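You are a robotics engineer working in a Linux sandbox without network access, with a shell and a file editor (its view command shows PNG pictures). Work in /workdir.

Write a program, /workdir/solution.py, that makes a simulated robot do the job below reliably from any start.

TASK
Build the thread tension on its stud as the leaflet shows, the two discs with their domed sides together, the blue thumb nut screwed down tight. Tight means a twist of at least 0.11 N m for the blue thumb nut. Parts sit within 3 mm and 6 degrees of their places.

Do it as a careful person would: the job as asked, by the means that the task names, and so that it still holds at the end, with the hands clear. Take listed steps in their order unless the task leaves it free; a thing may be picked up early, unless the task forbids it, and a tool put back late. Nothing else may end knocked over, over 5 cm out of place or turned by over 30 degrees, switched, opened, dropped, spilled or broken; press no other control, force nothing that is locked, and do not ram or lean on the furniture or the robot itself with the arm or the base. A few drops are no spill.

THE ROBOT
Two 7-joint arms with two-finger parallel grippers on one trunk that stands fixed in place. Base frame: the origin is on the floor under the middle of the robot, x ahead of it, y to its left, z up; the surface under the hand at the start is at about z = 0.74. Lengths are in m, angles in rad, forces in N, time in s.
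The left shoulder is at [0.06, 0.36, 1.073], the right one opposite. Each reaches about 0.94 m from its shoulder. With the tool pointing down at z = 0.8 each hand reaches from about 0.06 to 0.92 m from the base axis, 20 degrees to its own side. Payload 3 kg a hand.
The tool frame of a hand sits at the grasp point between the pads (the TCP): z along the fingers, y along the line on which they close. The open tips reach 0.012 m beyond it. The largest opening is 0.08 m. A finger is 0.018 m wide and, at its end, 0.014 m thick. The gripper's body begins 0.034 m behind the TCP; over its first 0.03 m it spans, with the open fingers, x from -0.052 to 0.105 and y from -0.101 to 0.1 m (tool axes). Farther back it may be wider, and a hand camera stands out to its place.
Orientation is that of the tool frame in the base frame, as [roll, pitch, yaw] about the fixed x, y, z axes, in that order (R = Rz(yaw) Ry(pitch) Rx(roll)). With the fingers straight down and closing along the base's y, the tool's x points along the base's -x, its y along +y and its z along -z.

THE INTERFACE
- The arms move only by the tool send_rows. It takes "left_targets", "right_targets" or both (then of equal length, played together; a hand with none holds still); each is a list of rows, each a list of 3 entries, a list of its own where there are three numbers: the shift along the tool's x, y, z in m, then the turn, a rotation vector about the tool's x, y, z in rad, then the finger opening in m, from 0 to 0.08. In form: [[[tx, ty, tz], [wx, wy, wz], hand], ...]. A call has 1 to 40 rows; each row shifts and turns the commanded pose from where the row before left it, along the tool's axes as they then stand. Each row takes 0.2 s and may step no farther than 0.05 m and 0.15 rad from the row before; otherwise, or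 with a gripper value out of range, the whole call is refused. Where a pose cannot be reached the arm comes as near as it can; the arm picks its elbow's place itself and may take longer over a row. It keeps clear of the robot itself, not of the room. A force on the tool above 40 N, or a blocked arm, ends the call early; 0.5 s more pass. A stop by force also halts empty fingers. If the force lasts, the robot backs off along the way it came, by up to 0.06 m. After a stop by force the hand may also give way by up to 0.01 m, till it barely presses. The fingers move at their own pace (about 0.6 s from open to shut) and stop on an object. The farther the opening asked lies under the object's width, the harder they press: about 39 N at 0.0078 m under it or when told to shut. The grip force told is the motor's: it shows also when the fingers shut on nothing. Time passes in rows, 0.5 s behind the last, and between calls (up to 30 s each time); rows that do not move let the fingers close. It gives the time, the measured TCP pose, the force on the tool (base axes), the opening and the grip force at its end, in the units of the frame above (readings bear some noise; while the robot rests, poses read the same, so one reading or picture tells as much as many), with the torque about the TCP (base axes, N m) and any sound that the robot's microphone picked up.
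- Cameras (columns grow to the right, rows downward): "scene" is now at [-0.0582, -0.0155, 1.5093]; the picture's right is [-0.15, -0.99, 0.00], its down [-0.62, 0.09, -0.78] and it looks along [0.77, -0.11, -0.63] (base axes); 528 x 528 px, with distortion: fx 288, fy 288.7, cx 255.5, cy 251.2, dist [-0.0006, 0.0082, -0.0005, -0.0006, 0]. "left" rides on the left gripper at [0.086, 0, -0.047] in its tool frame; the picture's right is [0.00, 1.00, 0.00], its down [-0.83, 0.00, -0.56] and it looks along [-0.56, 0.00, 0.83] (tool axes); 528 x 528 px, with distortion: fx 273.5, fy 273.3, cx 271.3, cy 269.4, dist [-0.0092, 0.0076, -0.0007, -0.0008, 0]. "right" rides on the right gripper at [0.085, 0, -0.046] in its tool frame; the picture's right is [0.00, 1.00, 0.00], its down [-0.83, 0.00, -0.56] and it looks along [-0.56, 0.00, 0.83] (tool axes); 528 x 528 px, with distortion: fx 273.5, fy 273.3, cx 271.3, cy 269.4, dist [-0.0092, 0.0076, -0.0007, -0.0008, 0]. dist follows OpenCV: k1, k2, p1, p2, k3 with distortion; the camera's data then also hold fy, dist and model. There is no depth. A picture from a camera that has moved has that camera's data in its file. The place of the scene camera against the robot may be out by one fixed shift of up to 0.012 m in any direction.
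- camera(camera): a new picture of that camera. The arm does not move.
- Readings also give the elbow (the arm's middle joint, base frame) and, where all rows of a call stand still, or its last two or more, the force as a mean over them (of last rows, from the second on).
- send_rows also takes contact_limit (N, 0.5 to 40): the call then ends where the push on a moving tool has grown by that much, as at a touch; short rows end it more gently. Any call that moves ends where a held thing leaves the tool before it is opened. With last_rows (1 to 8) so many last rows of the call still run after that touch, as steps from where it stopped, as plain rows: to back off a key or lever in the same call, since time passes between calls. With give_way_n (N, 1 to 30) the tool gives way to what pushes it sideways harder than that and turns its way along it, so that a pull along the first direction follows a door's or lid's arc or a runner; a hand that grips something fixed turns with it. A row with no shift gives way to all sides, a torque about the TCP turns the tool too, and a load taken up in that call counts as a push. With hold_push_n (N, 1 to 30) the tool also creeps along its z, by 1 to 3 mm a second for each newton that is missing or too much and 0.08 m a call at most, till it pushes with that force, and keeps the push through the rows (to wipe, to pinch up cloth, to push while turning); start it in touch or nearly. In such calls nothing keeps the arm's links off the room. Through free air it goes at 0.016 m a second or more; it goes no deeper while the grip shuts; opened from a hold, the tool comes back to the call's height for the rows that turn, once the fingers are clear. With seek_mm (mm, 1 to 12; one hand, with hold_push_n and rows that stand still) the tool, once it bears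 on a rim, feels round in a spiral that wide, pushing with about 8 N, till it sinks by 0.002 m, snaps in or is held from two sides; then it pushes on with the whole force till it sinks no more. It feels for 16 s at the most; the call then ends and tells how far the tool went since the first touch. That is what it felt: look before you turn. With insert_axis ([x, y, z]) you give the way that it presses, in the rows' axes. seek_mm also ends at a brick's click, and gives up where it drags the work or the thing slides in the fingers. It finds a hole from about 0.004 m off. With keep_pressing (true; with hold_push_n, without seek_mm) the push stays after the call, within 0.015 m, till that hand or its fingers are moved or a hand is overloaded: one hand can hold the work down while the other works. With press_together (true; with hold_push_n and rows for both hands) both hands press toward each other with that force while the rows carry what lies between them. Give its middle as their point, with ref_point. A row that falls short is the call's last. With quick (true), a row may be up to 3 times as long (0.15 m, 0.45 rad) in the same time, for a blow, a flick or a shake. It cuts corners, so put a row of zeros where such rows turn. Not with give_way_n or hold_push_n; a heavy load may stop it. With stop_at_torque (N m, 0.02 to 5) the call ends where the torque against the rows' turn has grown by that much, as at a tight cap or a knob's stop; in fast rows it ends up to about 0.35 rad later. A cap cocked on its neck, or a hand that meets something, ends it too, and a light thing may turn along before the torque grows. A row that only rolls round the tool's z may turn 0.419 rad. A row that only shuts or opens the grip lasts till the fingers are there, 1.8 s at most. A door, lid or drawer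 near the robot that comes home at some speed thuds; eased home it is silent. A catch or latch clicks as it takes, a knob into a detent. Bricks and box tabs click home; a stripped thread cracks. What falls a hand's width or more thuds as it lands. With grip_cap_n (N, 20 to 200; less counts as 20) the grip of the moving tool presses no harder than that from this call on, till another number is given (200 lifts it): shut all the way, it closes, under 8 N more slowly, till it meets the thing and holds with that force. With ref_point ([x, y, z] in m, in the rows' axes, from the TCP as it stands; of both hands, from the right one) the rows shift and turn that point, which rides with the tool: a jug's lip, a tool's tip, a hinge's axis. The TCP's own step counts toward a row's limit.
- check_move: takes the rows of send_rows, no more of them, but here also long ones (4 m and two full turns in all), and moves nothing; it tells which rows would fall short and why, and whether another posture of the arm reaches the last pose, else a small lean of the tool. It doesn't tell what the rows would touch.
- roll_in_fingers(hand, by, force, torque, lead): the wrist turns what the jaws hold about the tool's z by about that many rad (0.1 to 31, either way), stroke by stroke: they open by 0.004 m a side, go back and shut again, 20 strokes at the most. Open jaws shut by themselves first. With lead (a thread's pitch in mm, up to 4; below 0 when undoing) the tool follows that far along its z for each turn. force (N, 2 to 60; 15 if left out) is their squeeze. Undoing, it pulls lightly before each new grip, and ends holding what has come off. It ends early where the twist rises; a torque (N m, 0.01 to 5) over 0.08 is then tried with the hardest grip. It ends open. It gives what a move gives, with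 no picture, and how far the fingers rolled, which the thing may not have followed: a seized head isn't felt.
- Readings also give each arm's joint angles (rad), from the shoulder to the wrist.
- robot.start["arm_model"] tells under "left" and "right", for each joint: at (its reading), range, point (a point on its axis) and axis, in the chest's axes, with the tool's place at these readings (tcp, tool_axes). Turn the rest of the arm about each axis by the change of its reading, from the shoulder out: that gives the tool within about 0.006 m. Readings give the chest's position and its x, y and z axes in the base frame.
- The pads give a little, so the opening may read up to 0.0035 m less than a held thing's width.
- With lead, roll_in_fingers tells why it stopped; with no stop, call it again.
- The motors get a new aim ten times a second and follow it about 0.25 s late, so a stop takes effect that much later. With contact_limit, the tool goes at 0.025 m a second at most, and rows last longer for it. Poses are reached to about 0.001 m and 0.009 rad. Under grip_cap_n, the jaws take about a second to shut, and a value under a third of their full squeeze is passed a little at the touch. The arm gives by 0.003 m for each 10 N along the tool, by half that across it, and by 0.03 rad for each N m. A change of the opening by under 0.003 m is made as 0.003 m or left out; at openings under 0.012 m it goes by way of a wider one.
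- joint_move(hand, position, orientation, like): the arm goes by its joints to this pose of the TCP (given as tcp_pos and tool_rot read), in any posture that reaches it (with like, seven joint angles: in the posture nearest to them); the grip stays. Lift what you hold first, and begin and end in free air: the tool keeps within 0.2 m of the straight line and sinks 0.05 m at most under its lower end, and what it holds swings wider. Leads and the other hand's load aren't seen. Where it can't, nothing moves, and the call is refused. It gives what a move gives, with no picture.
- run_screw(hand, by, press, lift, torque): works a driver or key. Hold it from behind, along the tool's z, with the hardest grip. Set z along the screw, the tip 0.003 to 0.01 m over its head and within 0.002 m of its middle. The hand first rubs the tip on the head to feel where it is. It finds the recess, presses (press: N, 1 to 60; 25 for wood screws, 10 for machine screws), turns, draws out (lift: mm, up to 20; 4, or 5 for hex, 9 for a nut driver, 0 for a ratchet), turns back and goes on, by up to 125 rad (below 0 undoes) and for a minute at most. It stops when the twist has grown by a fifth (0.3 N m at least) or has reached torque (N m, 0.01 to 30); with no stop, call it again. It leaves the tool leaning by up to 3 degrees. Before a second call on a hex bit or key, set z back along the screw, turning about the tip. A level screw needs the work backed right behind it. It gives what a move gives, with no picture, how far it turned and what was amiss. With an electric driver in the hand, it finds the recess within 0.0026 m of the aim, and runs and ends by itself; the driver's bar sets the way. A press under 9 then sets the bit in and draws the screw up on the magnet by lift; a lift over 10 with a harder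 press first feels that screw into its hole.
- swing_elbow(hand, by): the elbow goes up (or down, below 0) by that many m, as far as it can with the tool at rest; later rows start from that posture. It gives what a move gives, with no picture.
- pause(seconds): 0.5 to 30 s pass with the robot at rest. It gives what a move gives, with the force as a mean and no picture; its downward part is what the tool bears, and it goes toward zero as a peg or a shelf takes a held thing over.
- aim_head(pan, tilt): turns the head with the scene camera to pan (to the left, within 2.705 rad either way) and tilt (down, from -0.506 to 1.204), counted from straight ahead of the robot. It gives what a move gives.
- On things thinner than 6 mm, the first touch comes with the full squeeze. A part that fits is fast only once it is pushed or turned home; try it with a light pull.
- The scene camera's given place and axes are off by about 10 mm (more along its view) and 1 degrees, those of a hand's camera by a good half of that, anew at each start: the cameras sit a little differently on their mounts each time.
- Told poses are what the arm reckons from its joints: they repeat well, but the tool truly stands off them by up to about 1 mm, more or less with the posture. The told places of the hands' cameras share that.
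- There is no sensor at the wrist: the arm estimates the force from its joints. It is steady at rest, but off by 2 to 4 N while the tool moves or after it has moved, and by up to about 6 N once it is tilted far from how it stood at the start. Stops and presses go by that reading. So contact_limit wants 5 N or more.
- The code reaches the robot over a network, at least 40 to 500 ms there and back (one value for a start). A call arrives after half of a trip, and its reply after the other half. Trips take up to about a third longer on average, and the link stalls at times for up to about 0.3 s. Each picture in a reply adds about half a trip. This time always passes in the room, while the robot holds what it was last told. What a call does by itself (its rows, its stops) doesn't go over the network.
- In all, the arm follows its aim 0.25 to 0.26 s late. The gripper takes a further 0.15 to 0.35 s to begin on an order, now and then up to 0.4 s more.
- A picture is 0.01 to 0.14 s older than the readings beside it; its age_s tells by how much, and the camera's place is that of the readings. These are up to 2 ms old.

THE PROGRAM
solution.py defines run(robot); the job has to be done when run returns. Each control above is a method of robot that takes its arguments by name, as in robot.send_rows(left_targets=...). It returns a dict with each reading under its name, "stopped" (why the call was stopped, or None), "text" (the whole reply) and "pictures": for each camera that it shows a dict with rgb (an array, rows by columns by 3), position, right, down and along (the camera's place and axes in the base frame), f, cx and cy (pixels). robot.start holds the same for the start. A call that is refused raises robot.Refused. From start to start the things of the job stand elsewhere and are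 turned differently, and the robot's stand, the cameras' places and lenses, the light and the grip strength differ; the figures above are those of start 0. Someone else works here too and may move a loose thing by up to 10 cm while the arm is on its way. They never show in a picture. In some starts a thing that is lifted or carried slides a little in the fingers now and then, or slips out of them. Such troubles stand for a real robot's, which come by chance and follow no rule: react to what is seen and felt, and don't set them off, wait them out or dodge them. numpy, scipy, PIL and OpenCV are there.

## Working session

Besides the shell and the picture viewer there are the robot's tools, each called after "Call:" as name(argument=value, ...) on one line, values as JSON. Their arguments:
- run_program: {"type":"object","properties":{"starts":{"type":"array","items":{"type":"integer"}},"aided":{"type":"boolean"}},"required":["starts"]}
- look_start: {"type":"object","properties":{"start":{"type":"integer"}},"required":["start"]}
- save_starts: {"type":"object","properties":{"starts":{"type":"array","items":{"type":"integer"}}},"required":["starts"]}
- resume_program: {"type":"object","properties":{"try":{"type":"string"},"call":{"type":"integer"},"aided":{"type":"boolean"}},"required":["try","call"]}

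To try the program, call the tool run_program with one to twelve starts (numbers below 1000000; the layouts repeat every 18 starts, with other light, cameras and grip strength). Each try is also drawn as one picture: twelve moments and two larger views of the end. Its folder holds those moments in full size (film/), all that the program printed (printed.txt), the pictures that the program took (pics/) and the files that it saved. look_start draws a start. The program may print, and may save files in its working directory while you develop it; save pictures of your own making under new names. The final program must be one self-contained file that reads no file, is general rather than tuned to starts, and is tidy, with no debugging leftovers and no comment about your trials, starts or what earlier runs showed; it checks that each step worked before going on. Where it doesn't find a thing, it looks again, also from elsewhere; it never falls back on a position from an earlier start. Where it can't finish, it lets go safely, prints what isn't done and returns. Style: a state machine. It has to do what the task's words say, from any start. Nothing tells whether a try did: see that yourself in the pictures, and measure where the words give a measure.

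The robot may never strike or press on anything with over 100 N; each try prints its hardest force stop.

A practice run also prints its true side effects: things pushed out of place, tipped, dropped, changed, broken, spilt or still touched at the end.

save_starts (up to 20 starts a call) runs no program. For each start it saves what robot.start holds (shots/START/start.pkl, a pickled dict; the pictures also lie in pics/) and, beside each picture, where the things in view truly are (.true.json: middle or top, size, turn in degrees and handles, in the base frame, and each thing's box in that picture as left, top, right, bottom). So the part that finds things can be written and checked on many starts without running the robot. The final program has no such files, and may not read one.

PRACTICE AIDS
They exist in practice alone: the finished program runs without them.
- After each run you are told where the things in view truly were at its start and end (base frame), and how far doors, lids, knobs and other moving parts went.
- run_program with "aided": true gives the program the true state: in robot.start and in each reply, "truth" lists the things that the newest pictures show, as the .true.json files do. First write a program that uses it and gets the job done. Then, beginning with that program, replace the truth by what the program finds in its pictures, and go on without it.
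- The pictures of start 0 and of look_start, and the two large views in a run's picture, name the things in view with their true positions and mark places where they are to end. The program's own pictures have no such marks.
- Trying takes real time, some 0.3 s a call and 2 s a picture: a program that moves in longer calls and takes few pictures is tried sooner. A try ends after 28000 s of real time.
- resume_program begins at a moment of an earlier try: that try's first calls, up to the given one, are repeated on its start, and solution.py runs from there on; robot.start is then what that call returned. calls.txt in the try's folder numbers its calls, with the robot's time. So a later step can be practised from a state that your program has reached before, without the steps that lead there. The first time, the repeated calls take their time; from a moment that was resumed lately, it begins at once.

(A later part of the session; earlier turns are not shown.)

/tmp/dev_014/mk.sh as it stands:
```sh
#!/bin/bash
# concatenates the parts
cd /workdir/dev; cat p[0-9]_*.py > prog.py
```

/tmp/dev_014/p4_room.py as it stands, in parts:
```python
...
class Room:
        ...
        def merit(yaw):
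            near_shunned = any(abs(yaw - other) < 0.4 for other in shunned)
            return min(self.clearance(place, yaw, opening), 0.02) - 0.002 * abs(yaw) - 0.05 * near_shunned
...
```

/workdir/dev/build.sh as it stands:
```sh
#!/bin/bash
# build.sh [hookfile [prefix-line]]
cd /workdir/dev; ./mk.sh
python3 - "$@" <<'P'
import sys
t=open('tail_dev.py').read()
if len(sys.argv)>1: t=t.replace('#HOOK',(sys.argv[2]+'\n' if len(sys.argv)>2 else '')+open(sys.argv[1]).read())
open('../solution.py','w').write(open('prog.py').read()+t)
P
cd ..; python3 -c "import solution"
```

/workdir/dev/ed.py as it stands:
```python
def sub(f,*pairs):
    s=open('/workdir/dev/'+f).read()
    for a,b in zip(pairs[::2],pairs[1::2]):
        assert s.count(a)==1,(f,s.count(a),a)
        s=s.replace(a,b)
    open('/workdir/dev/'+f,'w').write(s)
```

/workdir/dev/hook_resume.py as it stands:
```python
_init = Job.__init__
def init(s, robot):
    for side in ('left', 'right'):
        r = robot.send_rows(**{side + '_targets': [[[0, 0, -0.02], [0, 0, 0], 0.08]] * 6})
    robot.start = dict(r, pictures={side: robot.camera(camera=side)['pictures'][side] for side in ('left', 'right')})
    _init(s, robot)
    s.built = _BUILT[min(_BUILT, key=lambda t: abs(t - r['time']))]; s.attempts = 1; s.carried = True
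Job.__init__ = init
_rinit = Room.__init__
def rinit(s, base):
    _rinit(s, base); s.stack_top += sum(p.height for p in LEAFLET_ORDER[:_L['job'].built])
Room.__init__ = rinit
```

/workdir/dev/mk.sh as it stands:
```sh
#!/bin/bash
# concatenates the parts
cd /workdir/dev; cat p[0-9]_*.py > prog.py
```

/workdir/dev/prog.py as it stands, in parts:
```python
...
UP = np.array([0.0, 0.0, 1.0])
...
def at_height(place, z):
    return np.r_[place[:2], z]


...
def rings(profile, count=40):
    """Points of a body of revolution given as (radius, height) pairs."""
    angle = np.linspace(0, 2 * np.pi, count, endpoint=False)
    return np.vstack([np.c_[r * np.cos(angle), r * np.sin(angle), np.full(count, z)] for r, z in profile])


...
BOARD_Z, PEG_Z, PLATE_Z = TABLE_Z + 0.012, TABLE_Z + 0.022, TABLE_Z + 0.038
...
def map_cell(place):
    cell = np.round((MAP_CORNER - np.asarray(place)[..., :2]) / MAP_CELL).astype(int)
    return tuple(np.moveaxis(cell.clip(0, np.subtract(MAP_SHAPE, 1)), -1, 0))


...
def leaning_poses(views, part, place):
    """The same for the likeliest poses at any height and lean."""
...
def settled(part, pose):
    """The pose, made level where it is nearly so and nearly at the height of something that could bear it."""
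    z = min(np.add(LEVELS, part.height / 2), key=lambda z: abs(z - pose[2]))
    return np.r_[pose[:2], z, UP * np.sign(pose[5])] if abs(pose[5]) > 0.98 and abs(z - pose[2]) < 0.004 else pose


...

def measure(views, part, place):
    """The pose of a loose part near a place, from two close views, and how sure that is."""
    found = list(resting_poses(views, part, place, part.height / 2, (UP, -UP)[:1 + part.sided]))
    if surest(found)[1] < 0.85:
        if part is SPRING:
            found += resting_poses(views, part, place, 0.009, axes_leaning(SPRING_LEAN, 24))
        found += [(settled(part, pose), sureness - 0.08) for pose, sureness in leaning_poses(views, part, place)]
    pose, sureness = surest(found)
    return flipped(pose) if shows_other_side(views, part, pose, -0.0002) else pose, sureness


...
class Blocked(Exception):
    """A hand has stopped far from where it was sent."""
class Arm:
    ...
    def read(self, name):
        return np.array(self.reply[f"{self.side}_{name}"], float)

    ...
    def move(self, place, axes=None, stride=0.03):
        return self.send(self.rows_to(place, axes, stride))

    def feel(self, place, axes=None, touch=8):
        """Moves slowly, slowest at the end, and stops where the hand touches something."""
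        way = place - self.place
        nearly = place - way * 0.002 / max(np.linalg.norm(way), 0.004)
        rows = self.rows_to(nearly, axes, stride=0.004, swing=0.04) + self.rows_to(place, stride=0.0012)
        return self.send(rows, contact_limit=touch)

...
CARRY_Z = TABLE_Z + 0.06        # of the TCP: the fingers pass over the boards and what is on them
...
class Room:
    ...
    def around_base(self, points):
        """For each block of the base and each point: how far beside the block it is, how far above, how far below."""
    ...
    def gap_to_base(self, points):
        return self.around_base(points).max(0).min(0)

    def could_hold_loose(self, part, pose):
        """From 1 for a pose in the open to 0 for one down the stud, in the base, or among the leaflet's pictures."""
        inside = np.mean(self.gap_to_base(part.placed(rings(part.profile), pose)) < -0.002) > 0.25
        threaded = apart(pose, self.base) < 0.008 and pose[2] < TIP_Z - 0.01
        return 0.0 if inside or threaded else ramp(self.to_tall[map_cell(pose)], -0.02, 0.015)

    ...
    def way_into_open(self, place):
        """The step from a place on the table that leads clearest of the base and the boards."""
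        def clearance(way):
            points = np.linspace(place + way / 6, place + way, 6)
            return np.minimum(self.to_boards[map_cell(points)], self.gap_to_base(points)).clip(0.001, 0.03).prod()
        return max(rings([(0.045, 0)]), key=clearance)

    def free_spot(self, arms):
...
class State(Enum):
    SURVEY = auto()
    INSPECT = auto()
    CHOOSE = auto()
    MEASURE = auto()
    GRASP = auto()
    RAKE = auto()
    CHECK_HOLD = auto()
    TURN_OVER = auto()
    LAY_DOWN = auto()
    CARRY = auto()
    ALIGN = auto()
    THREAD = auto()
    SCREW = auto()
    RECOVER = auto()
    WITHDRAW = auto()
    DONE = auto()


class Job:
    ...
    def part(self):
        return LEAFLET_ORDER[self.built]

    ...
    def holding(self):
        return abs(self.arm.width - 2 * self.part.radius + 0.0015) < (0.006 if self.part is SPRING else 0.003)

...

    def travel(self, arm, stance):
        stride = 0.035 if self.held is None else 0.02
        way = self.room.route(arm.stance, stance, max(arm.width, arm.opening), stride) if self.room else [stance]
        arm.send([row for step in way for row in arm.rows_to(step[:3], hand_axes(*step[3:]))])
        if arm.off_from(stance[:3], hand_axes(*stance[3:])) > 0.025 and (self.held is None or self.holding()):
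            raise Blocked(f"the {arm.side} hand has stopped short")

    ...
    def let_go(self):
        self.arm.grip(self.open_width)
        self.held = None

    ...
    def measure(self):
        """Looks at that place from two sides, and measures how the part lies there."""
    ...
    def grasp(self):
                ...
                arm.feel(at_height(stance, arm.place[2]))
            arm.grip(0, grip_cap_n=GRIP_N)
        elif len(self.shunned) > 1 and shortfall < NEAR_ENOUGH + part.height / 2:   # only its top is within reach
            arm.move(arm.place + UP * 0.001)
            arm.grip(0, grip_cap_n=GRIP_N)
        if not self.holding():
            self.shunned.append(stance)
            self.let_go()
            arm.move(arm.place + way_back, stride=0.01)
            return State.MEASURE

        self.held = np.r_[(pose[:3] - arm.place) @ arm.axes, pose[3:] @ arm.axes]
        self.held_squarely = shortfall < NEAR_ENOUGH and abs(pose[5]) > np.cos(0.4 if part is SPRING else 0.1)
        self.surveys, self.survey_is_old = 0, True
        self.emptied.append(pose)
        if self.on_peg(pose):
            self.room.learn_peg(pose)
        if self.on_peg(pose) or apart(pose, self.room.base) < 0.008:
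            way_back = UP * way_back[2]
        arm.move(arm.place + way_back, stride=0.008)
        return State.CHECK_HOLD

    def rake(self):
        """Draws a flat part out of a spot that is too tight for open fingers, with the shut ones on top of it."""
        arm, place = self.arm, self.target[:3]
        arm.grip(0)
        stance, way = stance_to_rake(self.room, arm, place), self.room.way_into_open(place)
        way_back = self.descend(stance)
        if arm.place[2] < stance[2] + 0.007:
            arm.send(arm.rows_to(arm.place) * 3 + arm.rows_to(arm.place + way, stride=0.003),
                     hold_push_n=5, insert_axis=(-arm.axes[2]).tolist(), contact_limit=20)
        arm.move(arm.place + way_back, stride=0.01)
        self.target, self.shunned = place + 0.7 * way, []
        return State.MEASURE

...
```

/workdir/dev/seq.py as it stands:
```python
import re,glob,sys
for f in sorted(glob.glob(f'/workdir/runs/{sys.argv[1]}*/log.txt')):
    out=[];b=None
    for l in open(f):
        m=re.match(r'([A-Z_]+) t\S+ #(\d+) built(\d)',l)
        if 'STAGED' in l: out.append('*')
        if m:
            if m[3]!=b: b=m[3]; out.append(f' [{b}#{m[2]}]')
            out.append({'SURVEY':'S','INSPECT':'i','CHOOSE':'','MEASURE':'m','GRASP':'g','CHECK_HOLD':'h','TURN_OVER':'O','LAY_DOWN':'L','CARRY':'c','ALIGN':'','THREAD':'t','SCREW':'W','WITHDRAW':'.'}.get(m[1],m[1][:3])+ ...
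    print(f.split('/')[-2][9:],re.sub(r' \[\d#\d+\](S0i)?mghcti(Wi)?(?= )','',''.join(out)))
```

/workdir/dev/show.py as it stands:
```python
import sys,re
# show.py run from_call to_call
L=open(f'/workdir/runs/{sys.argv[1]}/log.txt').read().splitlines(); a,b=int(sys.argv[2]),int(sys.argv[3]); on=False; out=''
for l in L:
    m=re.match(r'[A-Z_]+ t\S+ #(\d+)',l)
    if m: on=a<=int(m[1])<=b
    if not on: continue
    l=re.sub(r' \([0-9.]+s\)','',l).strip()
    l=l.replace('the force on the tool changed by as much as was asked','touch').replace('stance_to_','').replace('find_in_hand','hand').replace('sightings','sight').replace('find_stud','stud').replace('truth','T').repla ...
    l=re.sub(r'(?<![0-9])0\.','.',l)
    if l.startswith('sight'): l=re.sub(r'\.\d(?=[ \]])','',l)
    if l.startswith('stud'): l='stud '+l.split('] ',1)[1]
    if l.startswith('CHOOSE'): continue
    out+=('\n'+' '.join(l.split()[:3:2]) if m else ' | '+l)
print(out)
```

View /tmp/m.png

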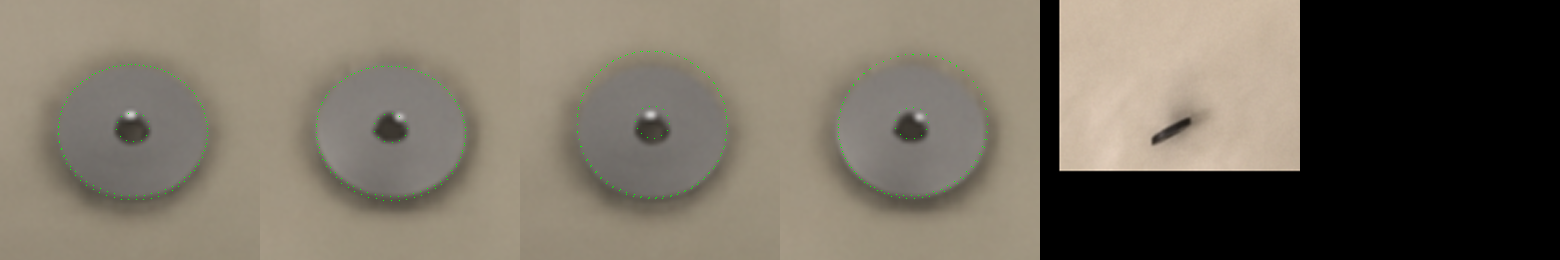

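```bash
cd /workdir/dev; export OMP_NUM_THREADS=1; python3 - <<'E'
from ed import sub
sub('p2_finding.py','''def measure(views, part, place):
    """The pose of a loose part near a place, from two close views, and how sure that is."""
''','''def measure(views, part, place, in_the_open=False):
    """The pose of a loose part near a place, from two close views, and how sure that is."""
''','''        found += [(settled(part, pose), sureness - 0.08) for pose, sureness in leaning_poses(views, part, place)]
''','''        doubt = 0.3 if in_the_open else 0.08    # in the open it has nothing to lean on
        found += [(settled(part, pose), sureness - doubt) for pose, sureness in leaning_poses(views, part, place)]
''')
sub('p4_room.py','''    def could_hold_loose(''','''    def clearance(self, points):
        """How far each of these places is from the base and the boards."""
        return np.minimum(self.to_boards[map_cell(points)], self.gap_to_base(points))

    def could_hold_loose(''','''        def clearance(way):
            points = np.linspace(place + way / 6, place + way, 6)
            return np.minimum(self.to_boards[map_cell(points)], self.gap_to_base(points)).clip(0.001, 0.03).prod()
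        return max(rings([(0.045, 0)]), key=clearance)
''','''        def merit(way):
            return self.clearance(np.linspace(place + way / 6, place + way, 6)).clip(0.001, 0.03).prod()
        return max(rings([(0.045, 0)]), key=merit)
''')
sub('p5_job.py','''measure(views, part, place)''','''measure(views, part, place, in_the_open=self.room.clearance(lead[None])[0] > 0.03)''',
'''        arm.move(arm.place + way_back, stride=0.008)
        return State.CHECK_HOLD
''','''        lifted = arm.place + way_back
        if not arm.feel(lifted, touch=15) and self.holding() and arm.place[2] < lifted[2] - 0.005:
            self.target = pose
            return State.WORK_FREE
        return State.CHECK_HOLD

    def work_free(self):
        """The part has caught on its way up. Draws it from under the plate's edge, if it is there, and lets go."""
        arm, room, place = self.arm, self.room, self.target[:3]
        self.shunned.append(arm.stance)
        if room.gap_to_base(at_height(place, PLATE_Z)[None])[0] < self.part.radius + 0.01 and place[2] < PLATE_Z:
            arm.feel(arm.place - UP * 0.002 + 0.4 * room.way_into_open(at_height(place, PLATE_Z)))
        self.let_go()
        self.target = at_height(arm.place, place[2])
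        arm.move(arm.place - arm.axes[:, 2] * 0.04, stride=0.008)
        return State.MEASURE
''','''    RAKE = auto()
''','''    WORK_FREE = auto()
    RAKE = auto()
''')
E
./mk.sh; awk 'length>120' prog.py; grep -n "^SURVEY" ../runs/040_start11[238]/log.txt | cut -c1-80 | head -20; cd ..;  S='s/\| view[0-9]+ #[0-9]+ [a-z]+ \[[^]]*\] w[.0-9]* T/ T/g; s/\| sight[^|]*//g; s/\(the readings are from after the stop\)//g; s/the force on the tool passed its//g; s/\| hole_rise [-.0-9]* //g'; python3 dev/show.py 040_start112 186 272 | sed -E "$S" | cut -c1-260
```

```text
../runs/040_start112/log.txt:3:SURVEY t0 #0 built0  
../runs/040_start112/log.txt:30:SURVEY t39.9 #24 built0 [603.8 -196.3 764.1 0.00
../runs/040_start112/log.txt:176:SURVEY t246.8 #130 built1 [660.1 201.9 764.2 0.
../runs/040_start112/log.txt:258:SURVEY t339.3 #179 built2 [604.1 -262.0 764.2 0
../runs/040_start112/log.txt:479:SURVEY t677.9 #337 built3 [590.1 89.3 764.0 0.0
../runs/040_start112/log.txt:564:SURVEY t795.1 #397 built4 [695.4 257.4 770.9 0.
../runs/040_start112/log.txt:658:SURVEY t914.9 #461 built5 [602.0 -131.7 764.0 0
../runs/040_start112/log.txt:761:SURVEY t1031.5 #529 built6 [624.7 144.1 768.0 0
../runs/040_start113/log.txt:3:SURVEY t0 #0 built0  
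../runs/040_start113/log.txt:30:SURVEY t38.9 #24 built0 [565.0 -344.0 764.1 0.00
../runs/040_start113/log.txt:121:SURVEY t130.7 #81 built1 [591.7 46.0 764.2 0.00
../runs/040_start113/log.txt:231:SURVEY t259.7 #152 built2 [526.3 -397.9 764.2 0
../runs/040_start113/log.txt:263:SURVEY t298.0 #176 built3 [617.7 -84.4 764.0 0.
../runs/040_start113/log.txt:325:SURVEY t363.6 #218 built4 [578.8 111.3 770.9 0.
../runs/040_start113/log.txt:483:SURVEY t591.4 #331 built5 [603.2 -289.6 764.0 0
../runs/040_start113/log.txt:552:SURVEY t667.0 #377 built6 [604.7 -17.7 768.0 0.
../runs/040_start118/log.txt:3:SURVEY t0 #0 built0  
../runs/040_start118/log.txt:45:SURVEY t78.5 #39 built0 [683.7 54.8 742.1 0.00 0
../runs/040_start118/log.txt:79:SURVEY t121.8 #62 built1 [747.9 443.7 764.2 0.00
../runs/040_start118/log.txt:222:SURVEY t322.7 #167 built2 [684.9 55.1 742.2 0.0

INSPECT #186  T[([.702,-.082,.784],0),([.667,-.133,.745],11)] | stud [701.5 -82.3 825.5] .90 | locate [698.0 -81.4 788.3 0 0 1.00] .28 
MEASURE #188  T[([.702,-.082,.784],0),([.667,-.133,.745],11)] | measure [669.1 -133.8 739.5 .23 -.23 -.95] .47
GRASP #192 | grasp [662.2 -131.7 753.3 .13 .21] | #194 t370.6 STOP stopped in row 7 (right hand): touch |  z=[.656,-.1324,.7828] w=.045
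MEASURE #196  T[([.702,-.082,.784],0),([.667,-.133,.745],11)] | measure [668.0 -133.8 742.2 0 0 -1.00] .47
GRASP #200 | grasp [670.3 -135.9 753.3 .52 .21] | #202 t386.4 STOP stopped in row 9 (right hand): touch |  z=[.6663,-.1381,.7739] w=.045
MEASURE #204  T[([.702,-.082,.784],0),([.667,-.133,.745],11)] | measure [666.9 -133.8 746.4 .21 .19 -.96] .45
RAKE #208 | place [667.3 -136.8 760.8 -1.44 -.79] | place [666.8 -134.3 761.1 -1.70 -.61] | place [667.2 -131.5 760.9 -1.70 -.42] | place [667.5 -128.6 760.1 -1.70 -.21] | place [666.9 -133.8 758.7 .39 0] | place [672.1 -133.1 760.1 .13 .21] | place [668.0 -13
MEASURE #212  T[([.702,-.082,.784],0),([.667,-.133,.745],11)] | measure [667.1 -133.4 742.2 0 0 -1.00] .54
GRASP #216 | grasp [667.9 -133.1 753.3 .39 .21] | #218 t418.3 STOP stopped in row 6 (right hand): touch |  z=[.662,-.1356,.7873] w=.0447
MEASURE #220  T[([.702,-.082,.784],0),([.667,-.133,.745],11)] | measure [667.4 -134.0 742.2 0 0 -1.00] .58
GRASP #224 | grasp [664.1 -134.9 751.7 .26 0] | #226 t433.9 STOP stopped in row 5 (right hand): touch |  z=[.6644,-.1351,.7895] w=.0447
MEASURE #228  T[([.702,-.082,.784],0),([.667,-.133,.745],11)] | measure [667.5 -134.2 742.2 0 0 -1.00] .59
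RAKE #232 | place [667.5 -137.2 756.6 -1.57 -.79] | place [667.4 -134.7 756.9 -1.83 -.61] | place [668.1 -131.9 756.7 -1.83 -.42] | place [668.2 -128.9 755.9 -1.70 -.21] | place [667.5 -134.2 754.5 .26 0] | place [671.7 -131.0 755.9 .65 .21] | place [669.7 -13
MEASURE #236  T[([.702,-.082,.784],0),([.667,-.133,.745],11)] | measure [666.8 -133.8 742.1 .20 -.08 -.98] .53
GRASP #240 | grasp [667.8 -133.4 753.3 .39 .21] | #242 t466.4 STOP stopped in row 5 (right hand): touch |  z=[.6623,-.1358,.7877] w=.045
MEASURE #244  T[([.702,-.082,.784],0),([.667,-.133,.745],11)] | measure [667.4 -134.1 742.2 0 0 -1.00] .56
GRASP #248 | grasp [664.0 -135.0 751.7 .26 0] | #250 t481.9 STOP stopped in row 5 (right hand): touch |  z=[.6643,-.1349,.7898] w=.045
MEASURE #252  T[([.702,-.082,.784],0),([.667,-.133,.745],11)] | measure [667.8 -134.1 742.2 0 0 -1.00] .54
RAKE #256 | place [668.2 -137.1 756.6 -1.44 -.79] | place [667.7 -134.6 756.9 -1.83 -.61] | place [668.1 -131.8 756.7 -1.70 -.42] | place [668.5 -128.9 755.9 -1.70 -.21] | place [667.8 -134.1 754.5 1.05 0] | place [671.0 -129.9 755.9 .92 .21] | place [670.1 -1
MEASURE #261  T[([.702,-.082,.784],0),([.667,-.137,.745],11)] | measure [666.5 -137.1 742.5 .20 .07 -.98] .69
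GRASP #265 | grasp [667.6 -136.6 753.3 .39 .21]  T[([.702,-.082,.784],0),([.667,-.137,.745],11)] | locate [671.2 -137.4 743.3 .20 .07 -.98] .33
CHECK_HOLD #270  T[([.702,-.082,.784],0),([.657,-.141,.792],11)] | hand [3.5 .1 7.7 .03 -.02 1.00] .73 | hole_rise 2.2
LAY_DOWN #271 | place [570.0 -20.0 753.1 .26 .03]
```

```bash
cd /workdir/dev; ./build.sh hook_resume.py '_BUILT={363:4}'; sed -i "s/'LAY_DOWN':'L'/'WORK_FREE':'F','LAY_DOWN':'L'/" seq.py
```

```text
(no output)
```

Call:
resume_program(try="040_start113", call=218, aided=true)

```text
start 113: the program ran to its end; ended at 865 s after 208 calls; force stops 17, the hardest at 78 N; side effects: none; picture: runs/041_start113/film.png
truly, at the start (base frame, m): red felt washer middle [0.564, -0.343, 0.764], turned -126.0 degrees; tension disc middle [0.591, 0.046, 0.764], turned -79.0 degrees; tension disc middle [0.525, -0.396, 0.764], turned -126.0 degrees; brass release washer middle [0.617, -0.084, 0.764], turned -79.0 degrees; cone spring middle [0.579, 0.111, 0.771], turned -79.0 degrees; black stop washer middle [0.603, -0.29, 0.764], turned -126.0 degrees; blue thumb nut middle [0.604, -0.019, 0.768], turned -79.0 degrees; long peg board middle [0.598, 0.013, 0.753], turned -79.0 degrees; short peg board middle [0.564, -0.343, 0.753], turned -126.0 degrees; leaflet middle [0.833, -0.315, 0.873], turned -107.0 degrees
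truly, at the end (base frame, m): red felt washer middle [0.646, -0.188, 0.78], turned 48.0 degrees; tension disc middle [0.646, -0.189, 0.784], turned -179.0 degrees; tension disc middle [0.646, -0.189, 0.789], turned -151.0 degrees; brass release washer middle [0.646, -0.189, 0.793], turned 103.0 degrees; cone spring middle [0.645, -0.189, 0.804], turned 171.0 degrees; black stop washer middle [0.646, -0.189, 0.814], turned -127.0 degrees; blue thumb nut middle [0.646, -0.188, 0.822], turned -90.0 degrees; short peg board middle [0.564, -0.343, 0.753], turned -126.0 degrees
The twist on the blue thumb nut has reached 0.2 N m. built 7 SURV2 MEAS9 GRAS8 LAY_2 TURN0 THRE3 SCRE1
```

```bash
cd /workdir; python3 dev/seq.py 041; S='s/\| view[0-9]+ #[0-9]+ [a-z]+ \[[^]]*\] w[.0-9]* T/ T/g; s/\| sight[^|]*//g; s/\(the readings are from after the stop\)//g; s/the force on the tool passed its//g; s/\| hole_rise [-.0-9]* //g'; python3 dev/show.py 041_start113 11 100 | sed -E "$S" | cut -c1-400
```

```text
113  [4#4]S4imgFmRECiRECiRECiRECiRECiRECiRECiS48imgmgmghL83mghL97mghcti [7#207].

INSPECT #11  T[([.632,-.136,.749],104)] | stud [646.3 -188.9 826.6] .97 | locate [641.9 -187.3 804.4 0 0 1.00] .04 
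MEASURE #13  T[([.632,-.136,.749],104)] | measure [632.4 -137.1 749.0 .94 .25 -.25] .35
GRASP #17 | grasp [632.9 -138.3 757.3 -1.18 .21]  T[([.632,-.136,.749],104)] | locate [631.8 -136.8 749.5 .94 .25 -.25] .56 | #22 t399.7 STOP stopped in row 4 (right hand):  limit at 40 N  |  z=[.6317,-.1367,.7625] w=.0175
WORK_FREE #22 | #23 t401.5 STOP stopped in row 6 (right hand): touch |  z=[.6216,-.1379,.7613] w=.0175 | #25 t403.8 STOP stopped in row 4 (right hand):  limit at 54 N  |  z=[.6201,-.1404,.763] w=.0327
MEASURE #25 | #26 t404.8 STOP stopped in row 2 (right hand):  limit at 50 N  |  z=[.6184,-.1411,.7634] w=.0331 | A move has failed: the right hand has stopped short
RECOVER #26 | #27 t405.8 STOP stopped in row 2 (right hand):  limit at 78 N  |  z=[.6157,-.1419,.7639] w=.0407
INSPECT #28 | #29 t408.1 STOP stopped in row 2 (right hand):  limit at 68 N  |  z=[.6145,-.1413,.7639] w=.0353 | A move has failed: the right hand has stopped short
RECOVER #29 | #30 t409.1 STOP stopped in row 2 (right hand):  limit at 72 N  |  z=[.6134,-.1415,.7641] w=.0365
INSPECT #31 | #32 t410.9 STOP stopped in row 2 (right hand):  limit at 55 N  |  z=[.6126,-.1427,.7642] w=.046 | A move has failed: the right hand has stopped short
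RECOVER #32 | #33 t411.9 STOP stopped in row 2 (right hand):  limit at 48 N  |  z=[.6124,-.1414,.7643] w=.0407
INSPECT #34 | #35 t413.8 STOP stopped in row 2 (right hand):  limit at 54 N  |  z=[.6096,-.1425,.7641] w=.0441 | A move has failed: the right hand has stopped short
RECOVER #35 | #36 t414.8 STOP stopped in row 2 (right hand):  limit at 50 N  |  z=[.6085,-.1443,.7645] w=.0467
INSPECT #37 | #38 t416.6 STOP stopped in row 2 (right hand):  limit at 76 N  |  z=[.606,-.1431,.765] w=.0494 | A move has failed: the right hand has stopped short
RECOVER #38 | #39 t417.6 STOP stopped in row 2 (right hand):  limit at 71 N  |  z=[.603,-.1449,.7647] w=.0521
INSPECT #40 | #41 t419.4 STOP stopped in row 2 (right hand):  limit at 65 N  |  z=[.6029,-.145,.7648] w=.0528 | A move has failed: the right hand has stopped short
RECOVER #41 | #42 t420.4 STOP stopped in row 2 (right hand):  limit at 61 N  |  z=[.602,-.1447,.765] w=.0536
INSPECT #43 | #44 t422.3 STOP stopped in row 2 (right hand):  limit at 66 N  |  z=[.6016,-.1457,.7654] w=.0559 | A move has failed: the right hand has stopped short
RECOVER #44 | #45 t423.3 STOP stopped in row 2 (right hand):  limit at 50 N  |  z=[.5987,-.1459,.7669] w=.0593
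INSPECT #46  T[([.606,-.132,.749],104)] | stud [646.5 -188.1 826.7] .97 | locate [638.6 -184.8 804.5 0 0 1.00] .01 
SURVEY #48  T[([.606,-.132,.749],104)]  T[([.606,-.132,.749],104)] 
INSPECT #55  T[([.606,-.132,.749],104)] | stud [646.4 -188.6 827.2] .89 | locate [639.1 -194.0 805.1 0 0 1.00] .02 
MEASURE #57  T[([.606,-.132,.749],104)] | measure [605.9 -132.0 749.0 .94 .25 -.25] .35
GRASP #61 | grasp [605.9 -135.9 757.3 1.57 -.21] | #63 t461.7 STOP stopped in row 5 (right hand): touch |  z=[.6053,-.1283,.7889] w=.0331
MEASURE #65  T[([.606,-.132,.749],104)] | measure [605.5 -132.1 749.0 .94 .25 -.25] .44
GRASP #69 | grasp [605.5 -136.0 757.3 -1.57 .21] | #71 t480.1 STOP stopped in row 5 (right hand): touch |  z=[.605,-.1287,.7888] w=.0331
MEASURE #73  T[([.606,-.132,.749],104)] | measure [605.9 -132.1 749.0 .94 .25 -.25] .34
GRASP #77 | grasp [606.3 -133.1 759.3 1.96 -.61]  T[([.606,-.132,.749],104)] | locate [605.7 -131.7 749.0 .94 .25 -.25] .59
CHECK_HOLD #83
LAY_DOWN #83 | place [510.0 -222.5 755.4 -.39 .42]
MEASURE #86  T[([.511,-.228,.749],104)] | measure [510.9 -227.3 749.0 0 -.97 -.25] .56
GRASP #90 | grasp [511.5 -222.5 757.4 -1.70 -.79]  T[([.511,-.228,.749],104)] | locate [511.2 -228.4 748.8 0 -.97 -.25] .36
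CHECK_HOLD #96  T[([.505,-.27,.791],104)] | hand [-9.6 -.5 1.8 -.86 0 -.51] .76
LAY_DOWN #97 | place [510.0 -222.5 755.4 -.39 .42]
MEASURE #100  T[([.506,-.224,.749],0)] | measure [505.0 -223.7 748.9 0 0 1.00] .55
```

```bash
cd /workdir/dev; export OMP_NUM_THREADS=1; python3 - <<'E'
from ed import sub
t=open('p5_job.py').read()
a=t.index("        lifted = arm.place + way_back\n"); b=t.index("    def rake(self):")
t=t[:a]+"        self.rise(arm, way_back)\n        return State.CHECK_HOLD\n\n"+t[b:]
t=t.replace("    WORK_FREE = auto()\n","")
assert t.count("arm.move(arm.place + way_back, stride=0.01)")==2
t=t.replace("arm.move(arm.place + way_back, stride=0.01)","self.rise(arm, way_back)")
open('p5_job.py','w').write(t)
sub('p5_job.py','''    def travel(self, arm, stance):
''','''    def rise(self, arm, way):
        """Comes up slowly. Where a finger or its load catches under the plate's edge, steps out from under it."""
        top = arm.place[2] + way[2]
        for _ in range(6):
            arm.feel(arm.place + way * (top - arm.place[2]) / way[2], touch=10)
            if arm.place[2] > top - 0.005:
                return
            if arm.place[2] < PLATE_Z + 0.005 and self.room.beside_plate(arm.place[None])[0] < 0.025:
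                arm.feel(arm.place - UP * 0.002 + self.room.step_from_plate(arm.place), touch=15)
        if arm is self.arm:
            self.let_go()
        raise Blocked(f"the {arm.side} hand is caught")

    def travel(self, arm, stance):
        if arm.place[2] < PLATE_Z:
            self.rise(arm, UP * (CARRY_Z - arm.place[2]))
''')
sub('p4_room.py','''    def clearance(self, points):''','''    def beside_plate(self, points):
        return self.around_base(points)[0, 0]

    def step_from_plate(self, place):
        steps = rings([(0.007, 0)])
        return steps[self.beside_plate(place + steps).argmax()]

    def clearance(self, points):''')
E
./build.sh hook_resume.py '_BUILT={363:4}'; awk 'length>120' prog.py
```

```text
(no output)
```

Call:
resume_program(try="040_start113", call=218, aided=true)

```text
start 113: the program ran to its end; ended at 811 s after 163 calls; force stops 0; side effects: none; picture: runs/042_start113/film.png
truly, at the start (base frame, m): red felt washer middle [0.564, -0.343, 0.764], turned -126.0 degrees; tension disc middle [0.591, 0.046, 0.764], turned -79.0 degrees; tension disc middle [0.525, -0.396, 0.764], turned -126.0 degrees; brass release washer middle [0.617, -0.084, 0.764], turned -79.0 degrees; cone spring middle [0.579, 0.111, 0.771], turned -79.0 degrees; black stop washer middle [0.603, -0.29, 0.764], turned -126.0 degrees; blue thumb nut middle [0.604, -0.019, 0.768], turned -79.0 degrees; long peg board middle [0.598, 0.013, 0.753], turned -79.0 degrees; short peg board middle [0.564, -0.343, 0.753], turned -126.0 degrees; leaflet middle [0.833, -0.315, 0.873], turned -107.0 degrees
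truly, at the end (base frame, m): tension disc middle [0.646, -0.189, 0.784], turned -179.0 degrees; tension disc middle [0.646, -0.189, 0.789], turned -151.0 degrees; brass release washer middle [0.646, -0.189, 0.793], turned 103.0 degrees; cone spring middle [0.647, -0.188, 0.804], turned -17.0 degrees; black stop washer middle [0.646, -0.189, 0.814], turned -126.0 degrees; blue thumb nut middle [0.646, -0.188, 0.822], turned -84.0 degrees; short peg board middle [0.564, -0.343, 0.753], turned -126.0 degrees
The twist on the blue thumb nut has reached 0.2 N m. built 7 SURV1 MEAS7 GRAS7 LAY_2 TURN0 THRE3 SCRE1
```

```bash
cd /workdir; python3 dev/seq.py 042; S='s/\| view[0-9]+ #[0-9]+ [a-z]+ \[[^]]*\] w[.0-9]* T/ T/g; s/\| sight[^|]*//g; s/\(the readings are from after the stop\)//g; s/the force on the tool passed its//g; s/\| hole_rise [-.0-9]* //g'; python3 dev/show.py 042_start113 11 70 | sed -E "$S" | cut -c1-700
```

```text
113  [4#4]S4imgmgmghL40mghL54mghcti [7#162].

INSPECT #11  T[([.632,-.136,.749],104)] | stud [646.3 -189.0 826.6] .99 | locate [637.7 -187.5 804.4 0 0 1.00] 0 
MEASURE #13  T[([.632,-.136,.749],104)] | measure [632.2 -136.5 749.0 .94 .25 -.25] .33
GRASP #17 | grasp [632.8 -138.6 757.3 -1.31 .21] | #19 t397.1 STOP stopped in row 9 (right hand): touch |  z=[.6314,-.135,.7722] w=.0327
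MEASURE #21  T[([.632,-.136,.749],104)] | measure [630.8 -140.9 749.0 .97 0 -.25] .35
GRASP #25 | grasp [634.1 -138.7 756.7 1.44 0] | #27 t417.1 STOP stopped in row 4 (right hand): touch |  z=[.6338,-.138,.7905] w=.0327
MEASURE #29  T[([.632,-.136,.749],104)] | measure [632.4 -136.7 749.0 .84 .48 -.25] .34
GRASP #33 | grasp [635.4 -136.3 756.6 1.83 -.21] | #35 t443.3 STOP stopped in row 13 (right hand): touch |  z=[.6348,-.1356,.759] w=.0327 | #38 t447.0 STOP stopped in row 3 (right hand): touch |  z=[.6343,-.1349,.7626] w=.0175
CHECK_HOLD #40
LAY_DOWN #40 | place [510.0 -222.5 760.3 -.39 .42]
MEASURE #43  T[([.516,-.226,.749],104)] | measure [515.3 -226.2 749.0 -.25 -.94 -.25] .47
GRASP #48 | grasp [517.2 -219.1 757.6 1.31 .42]  T[([.516,-.226,.749],104)] | locate [517.3 -222.7 749.8 -.25 -.94 -.25] .47
CHECK_HOLD #53  T[([.51,-.244,.791],104)] | hand [10.3 .5 4.6 .98 0 -.18] .50
LAY_DOWN #54 | place [510.0 -222.5 755.6 0 -.79]
MEASURE #57  T[([.513,-.221,.749],0)] | measure [512.8 -219.9 748.9 0 0 1.00] .60
GRASP #62 | grasp [512.8 -219.9 751.7 0 0]  T[([.513,-.221,.749],0)] | locate [513.7 -220.6 749.4 0 0 1.00] .57
CHECK_HOLD #68  T[([.514,-.22,.797],1)] | hand [.1 -.4 2.0 .04 0 -1.00] .49
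CARRY #69 | place [646.2 -188.5 811.9 0 -.04]
ALIGN #70  T[([.648,-.188,.845],2)] | hand [.0 -.4 2.2 .03 0 -1.00] .80 | stud [646.3 -188.6 826.5] .96
```

```bash
cd /workdir/dev; ./mk.sh; cp prog.py prog_043.py; cp prog.py ../solution.py; cd ..; python3 -c "import solution"; python3 -m pyflakes solution.py 2>/dev/null; awk 'length>120' solution.py; grep -n -i "truth\|open(\|pickle\|imwrite\|start [0-9]\|run [0-9]" solution.py; wc -l solution.py
```

```text
780:    def row_to_open(self, opening):
795:        return self.send(self.row_to_open(opening), **limits)
958:    def way_into_open(self, place):
1349:        stance, way = stance_to_rake(self.room, arm, place), self.room.way_into_open(place)
1482:            arm.send(arm.row_to_open(self.open_width) + arm.rows_to(place, hand_axes(first), swing=0.4), grip_cap_n=200)
1514 solution.py
```

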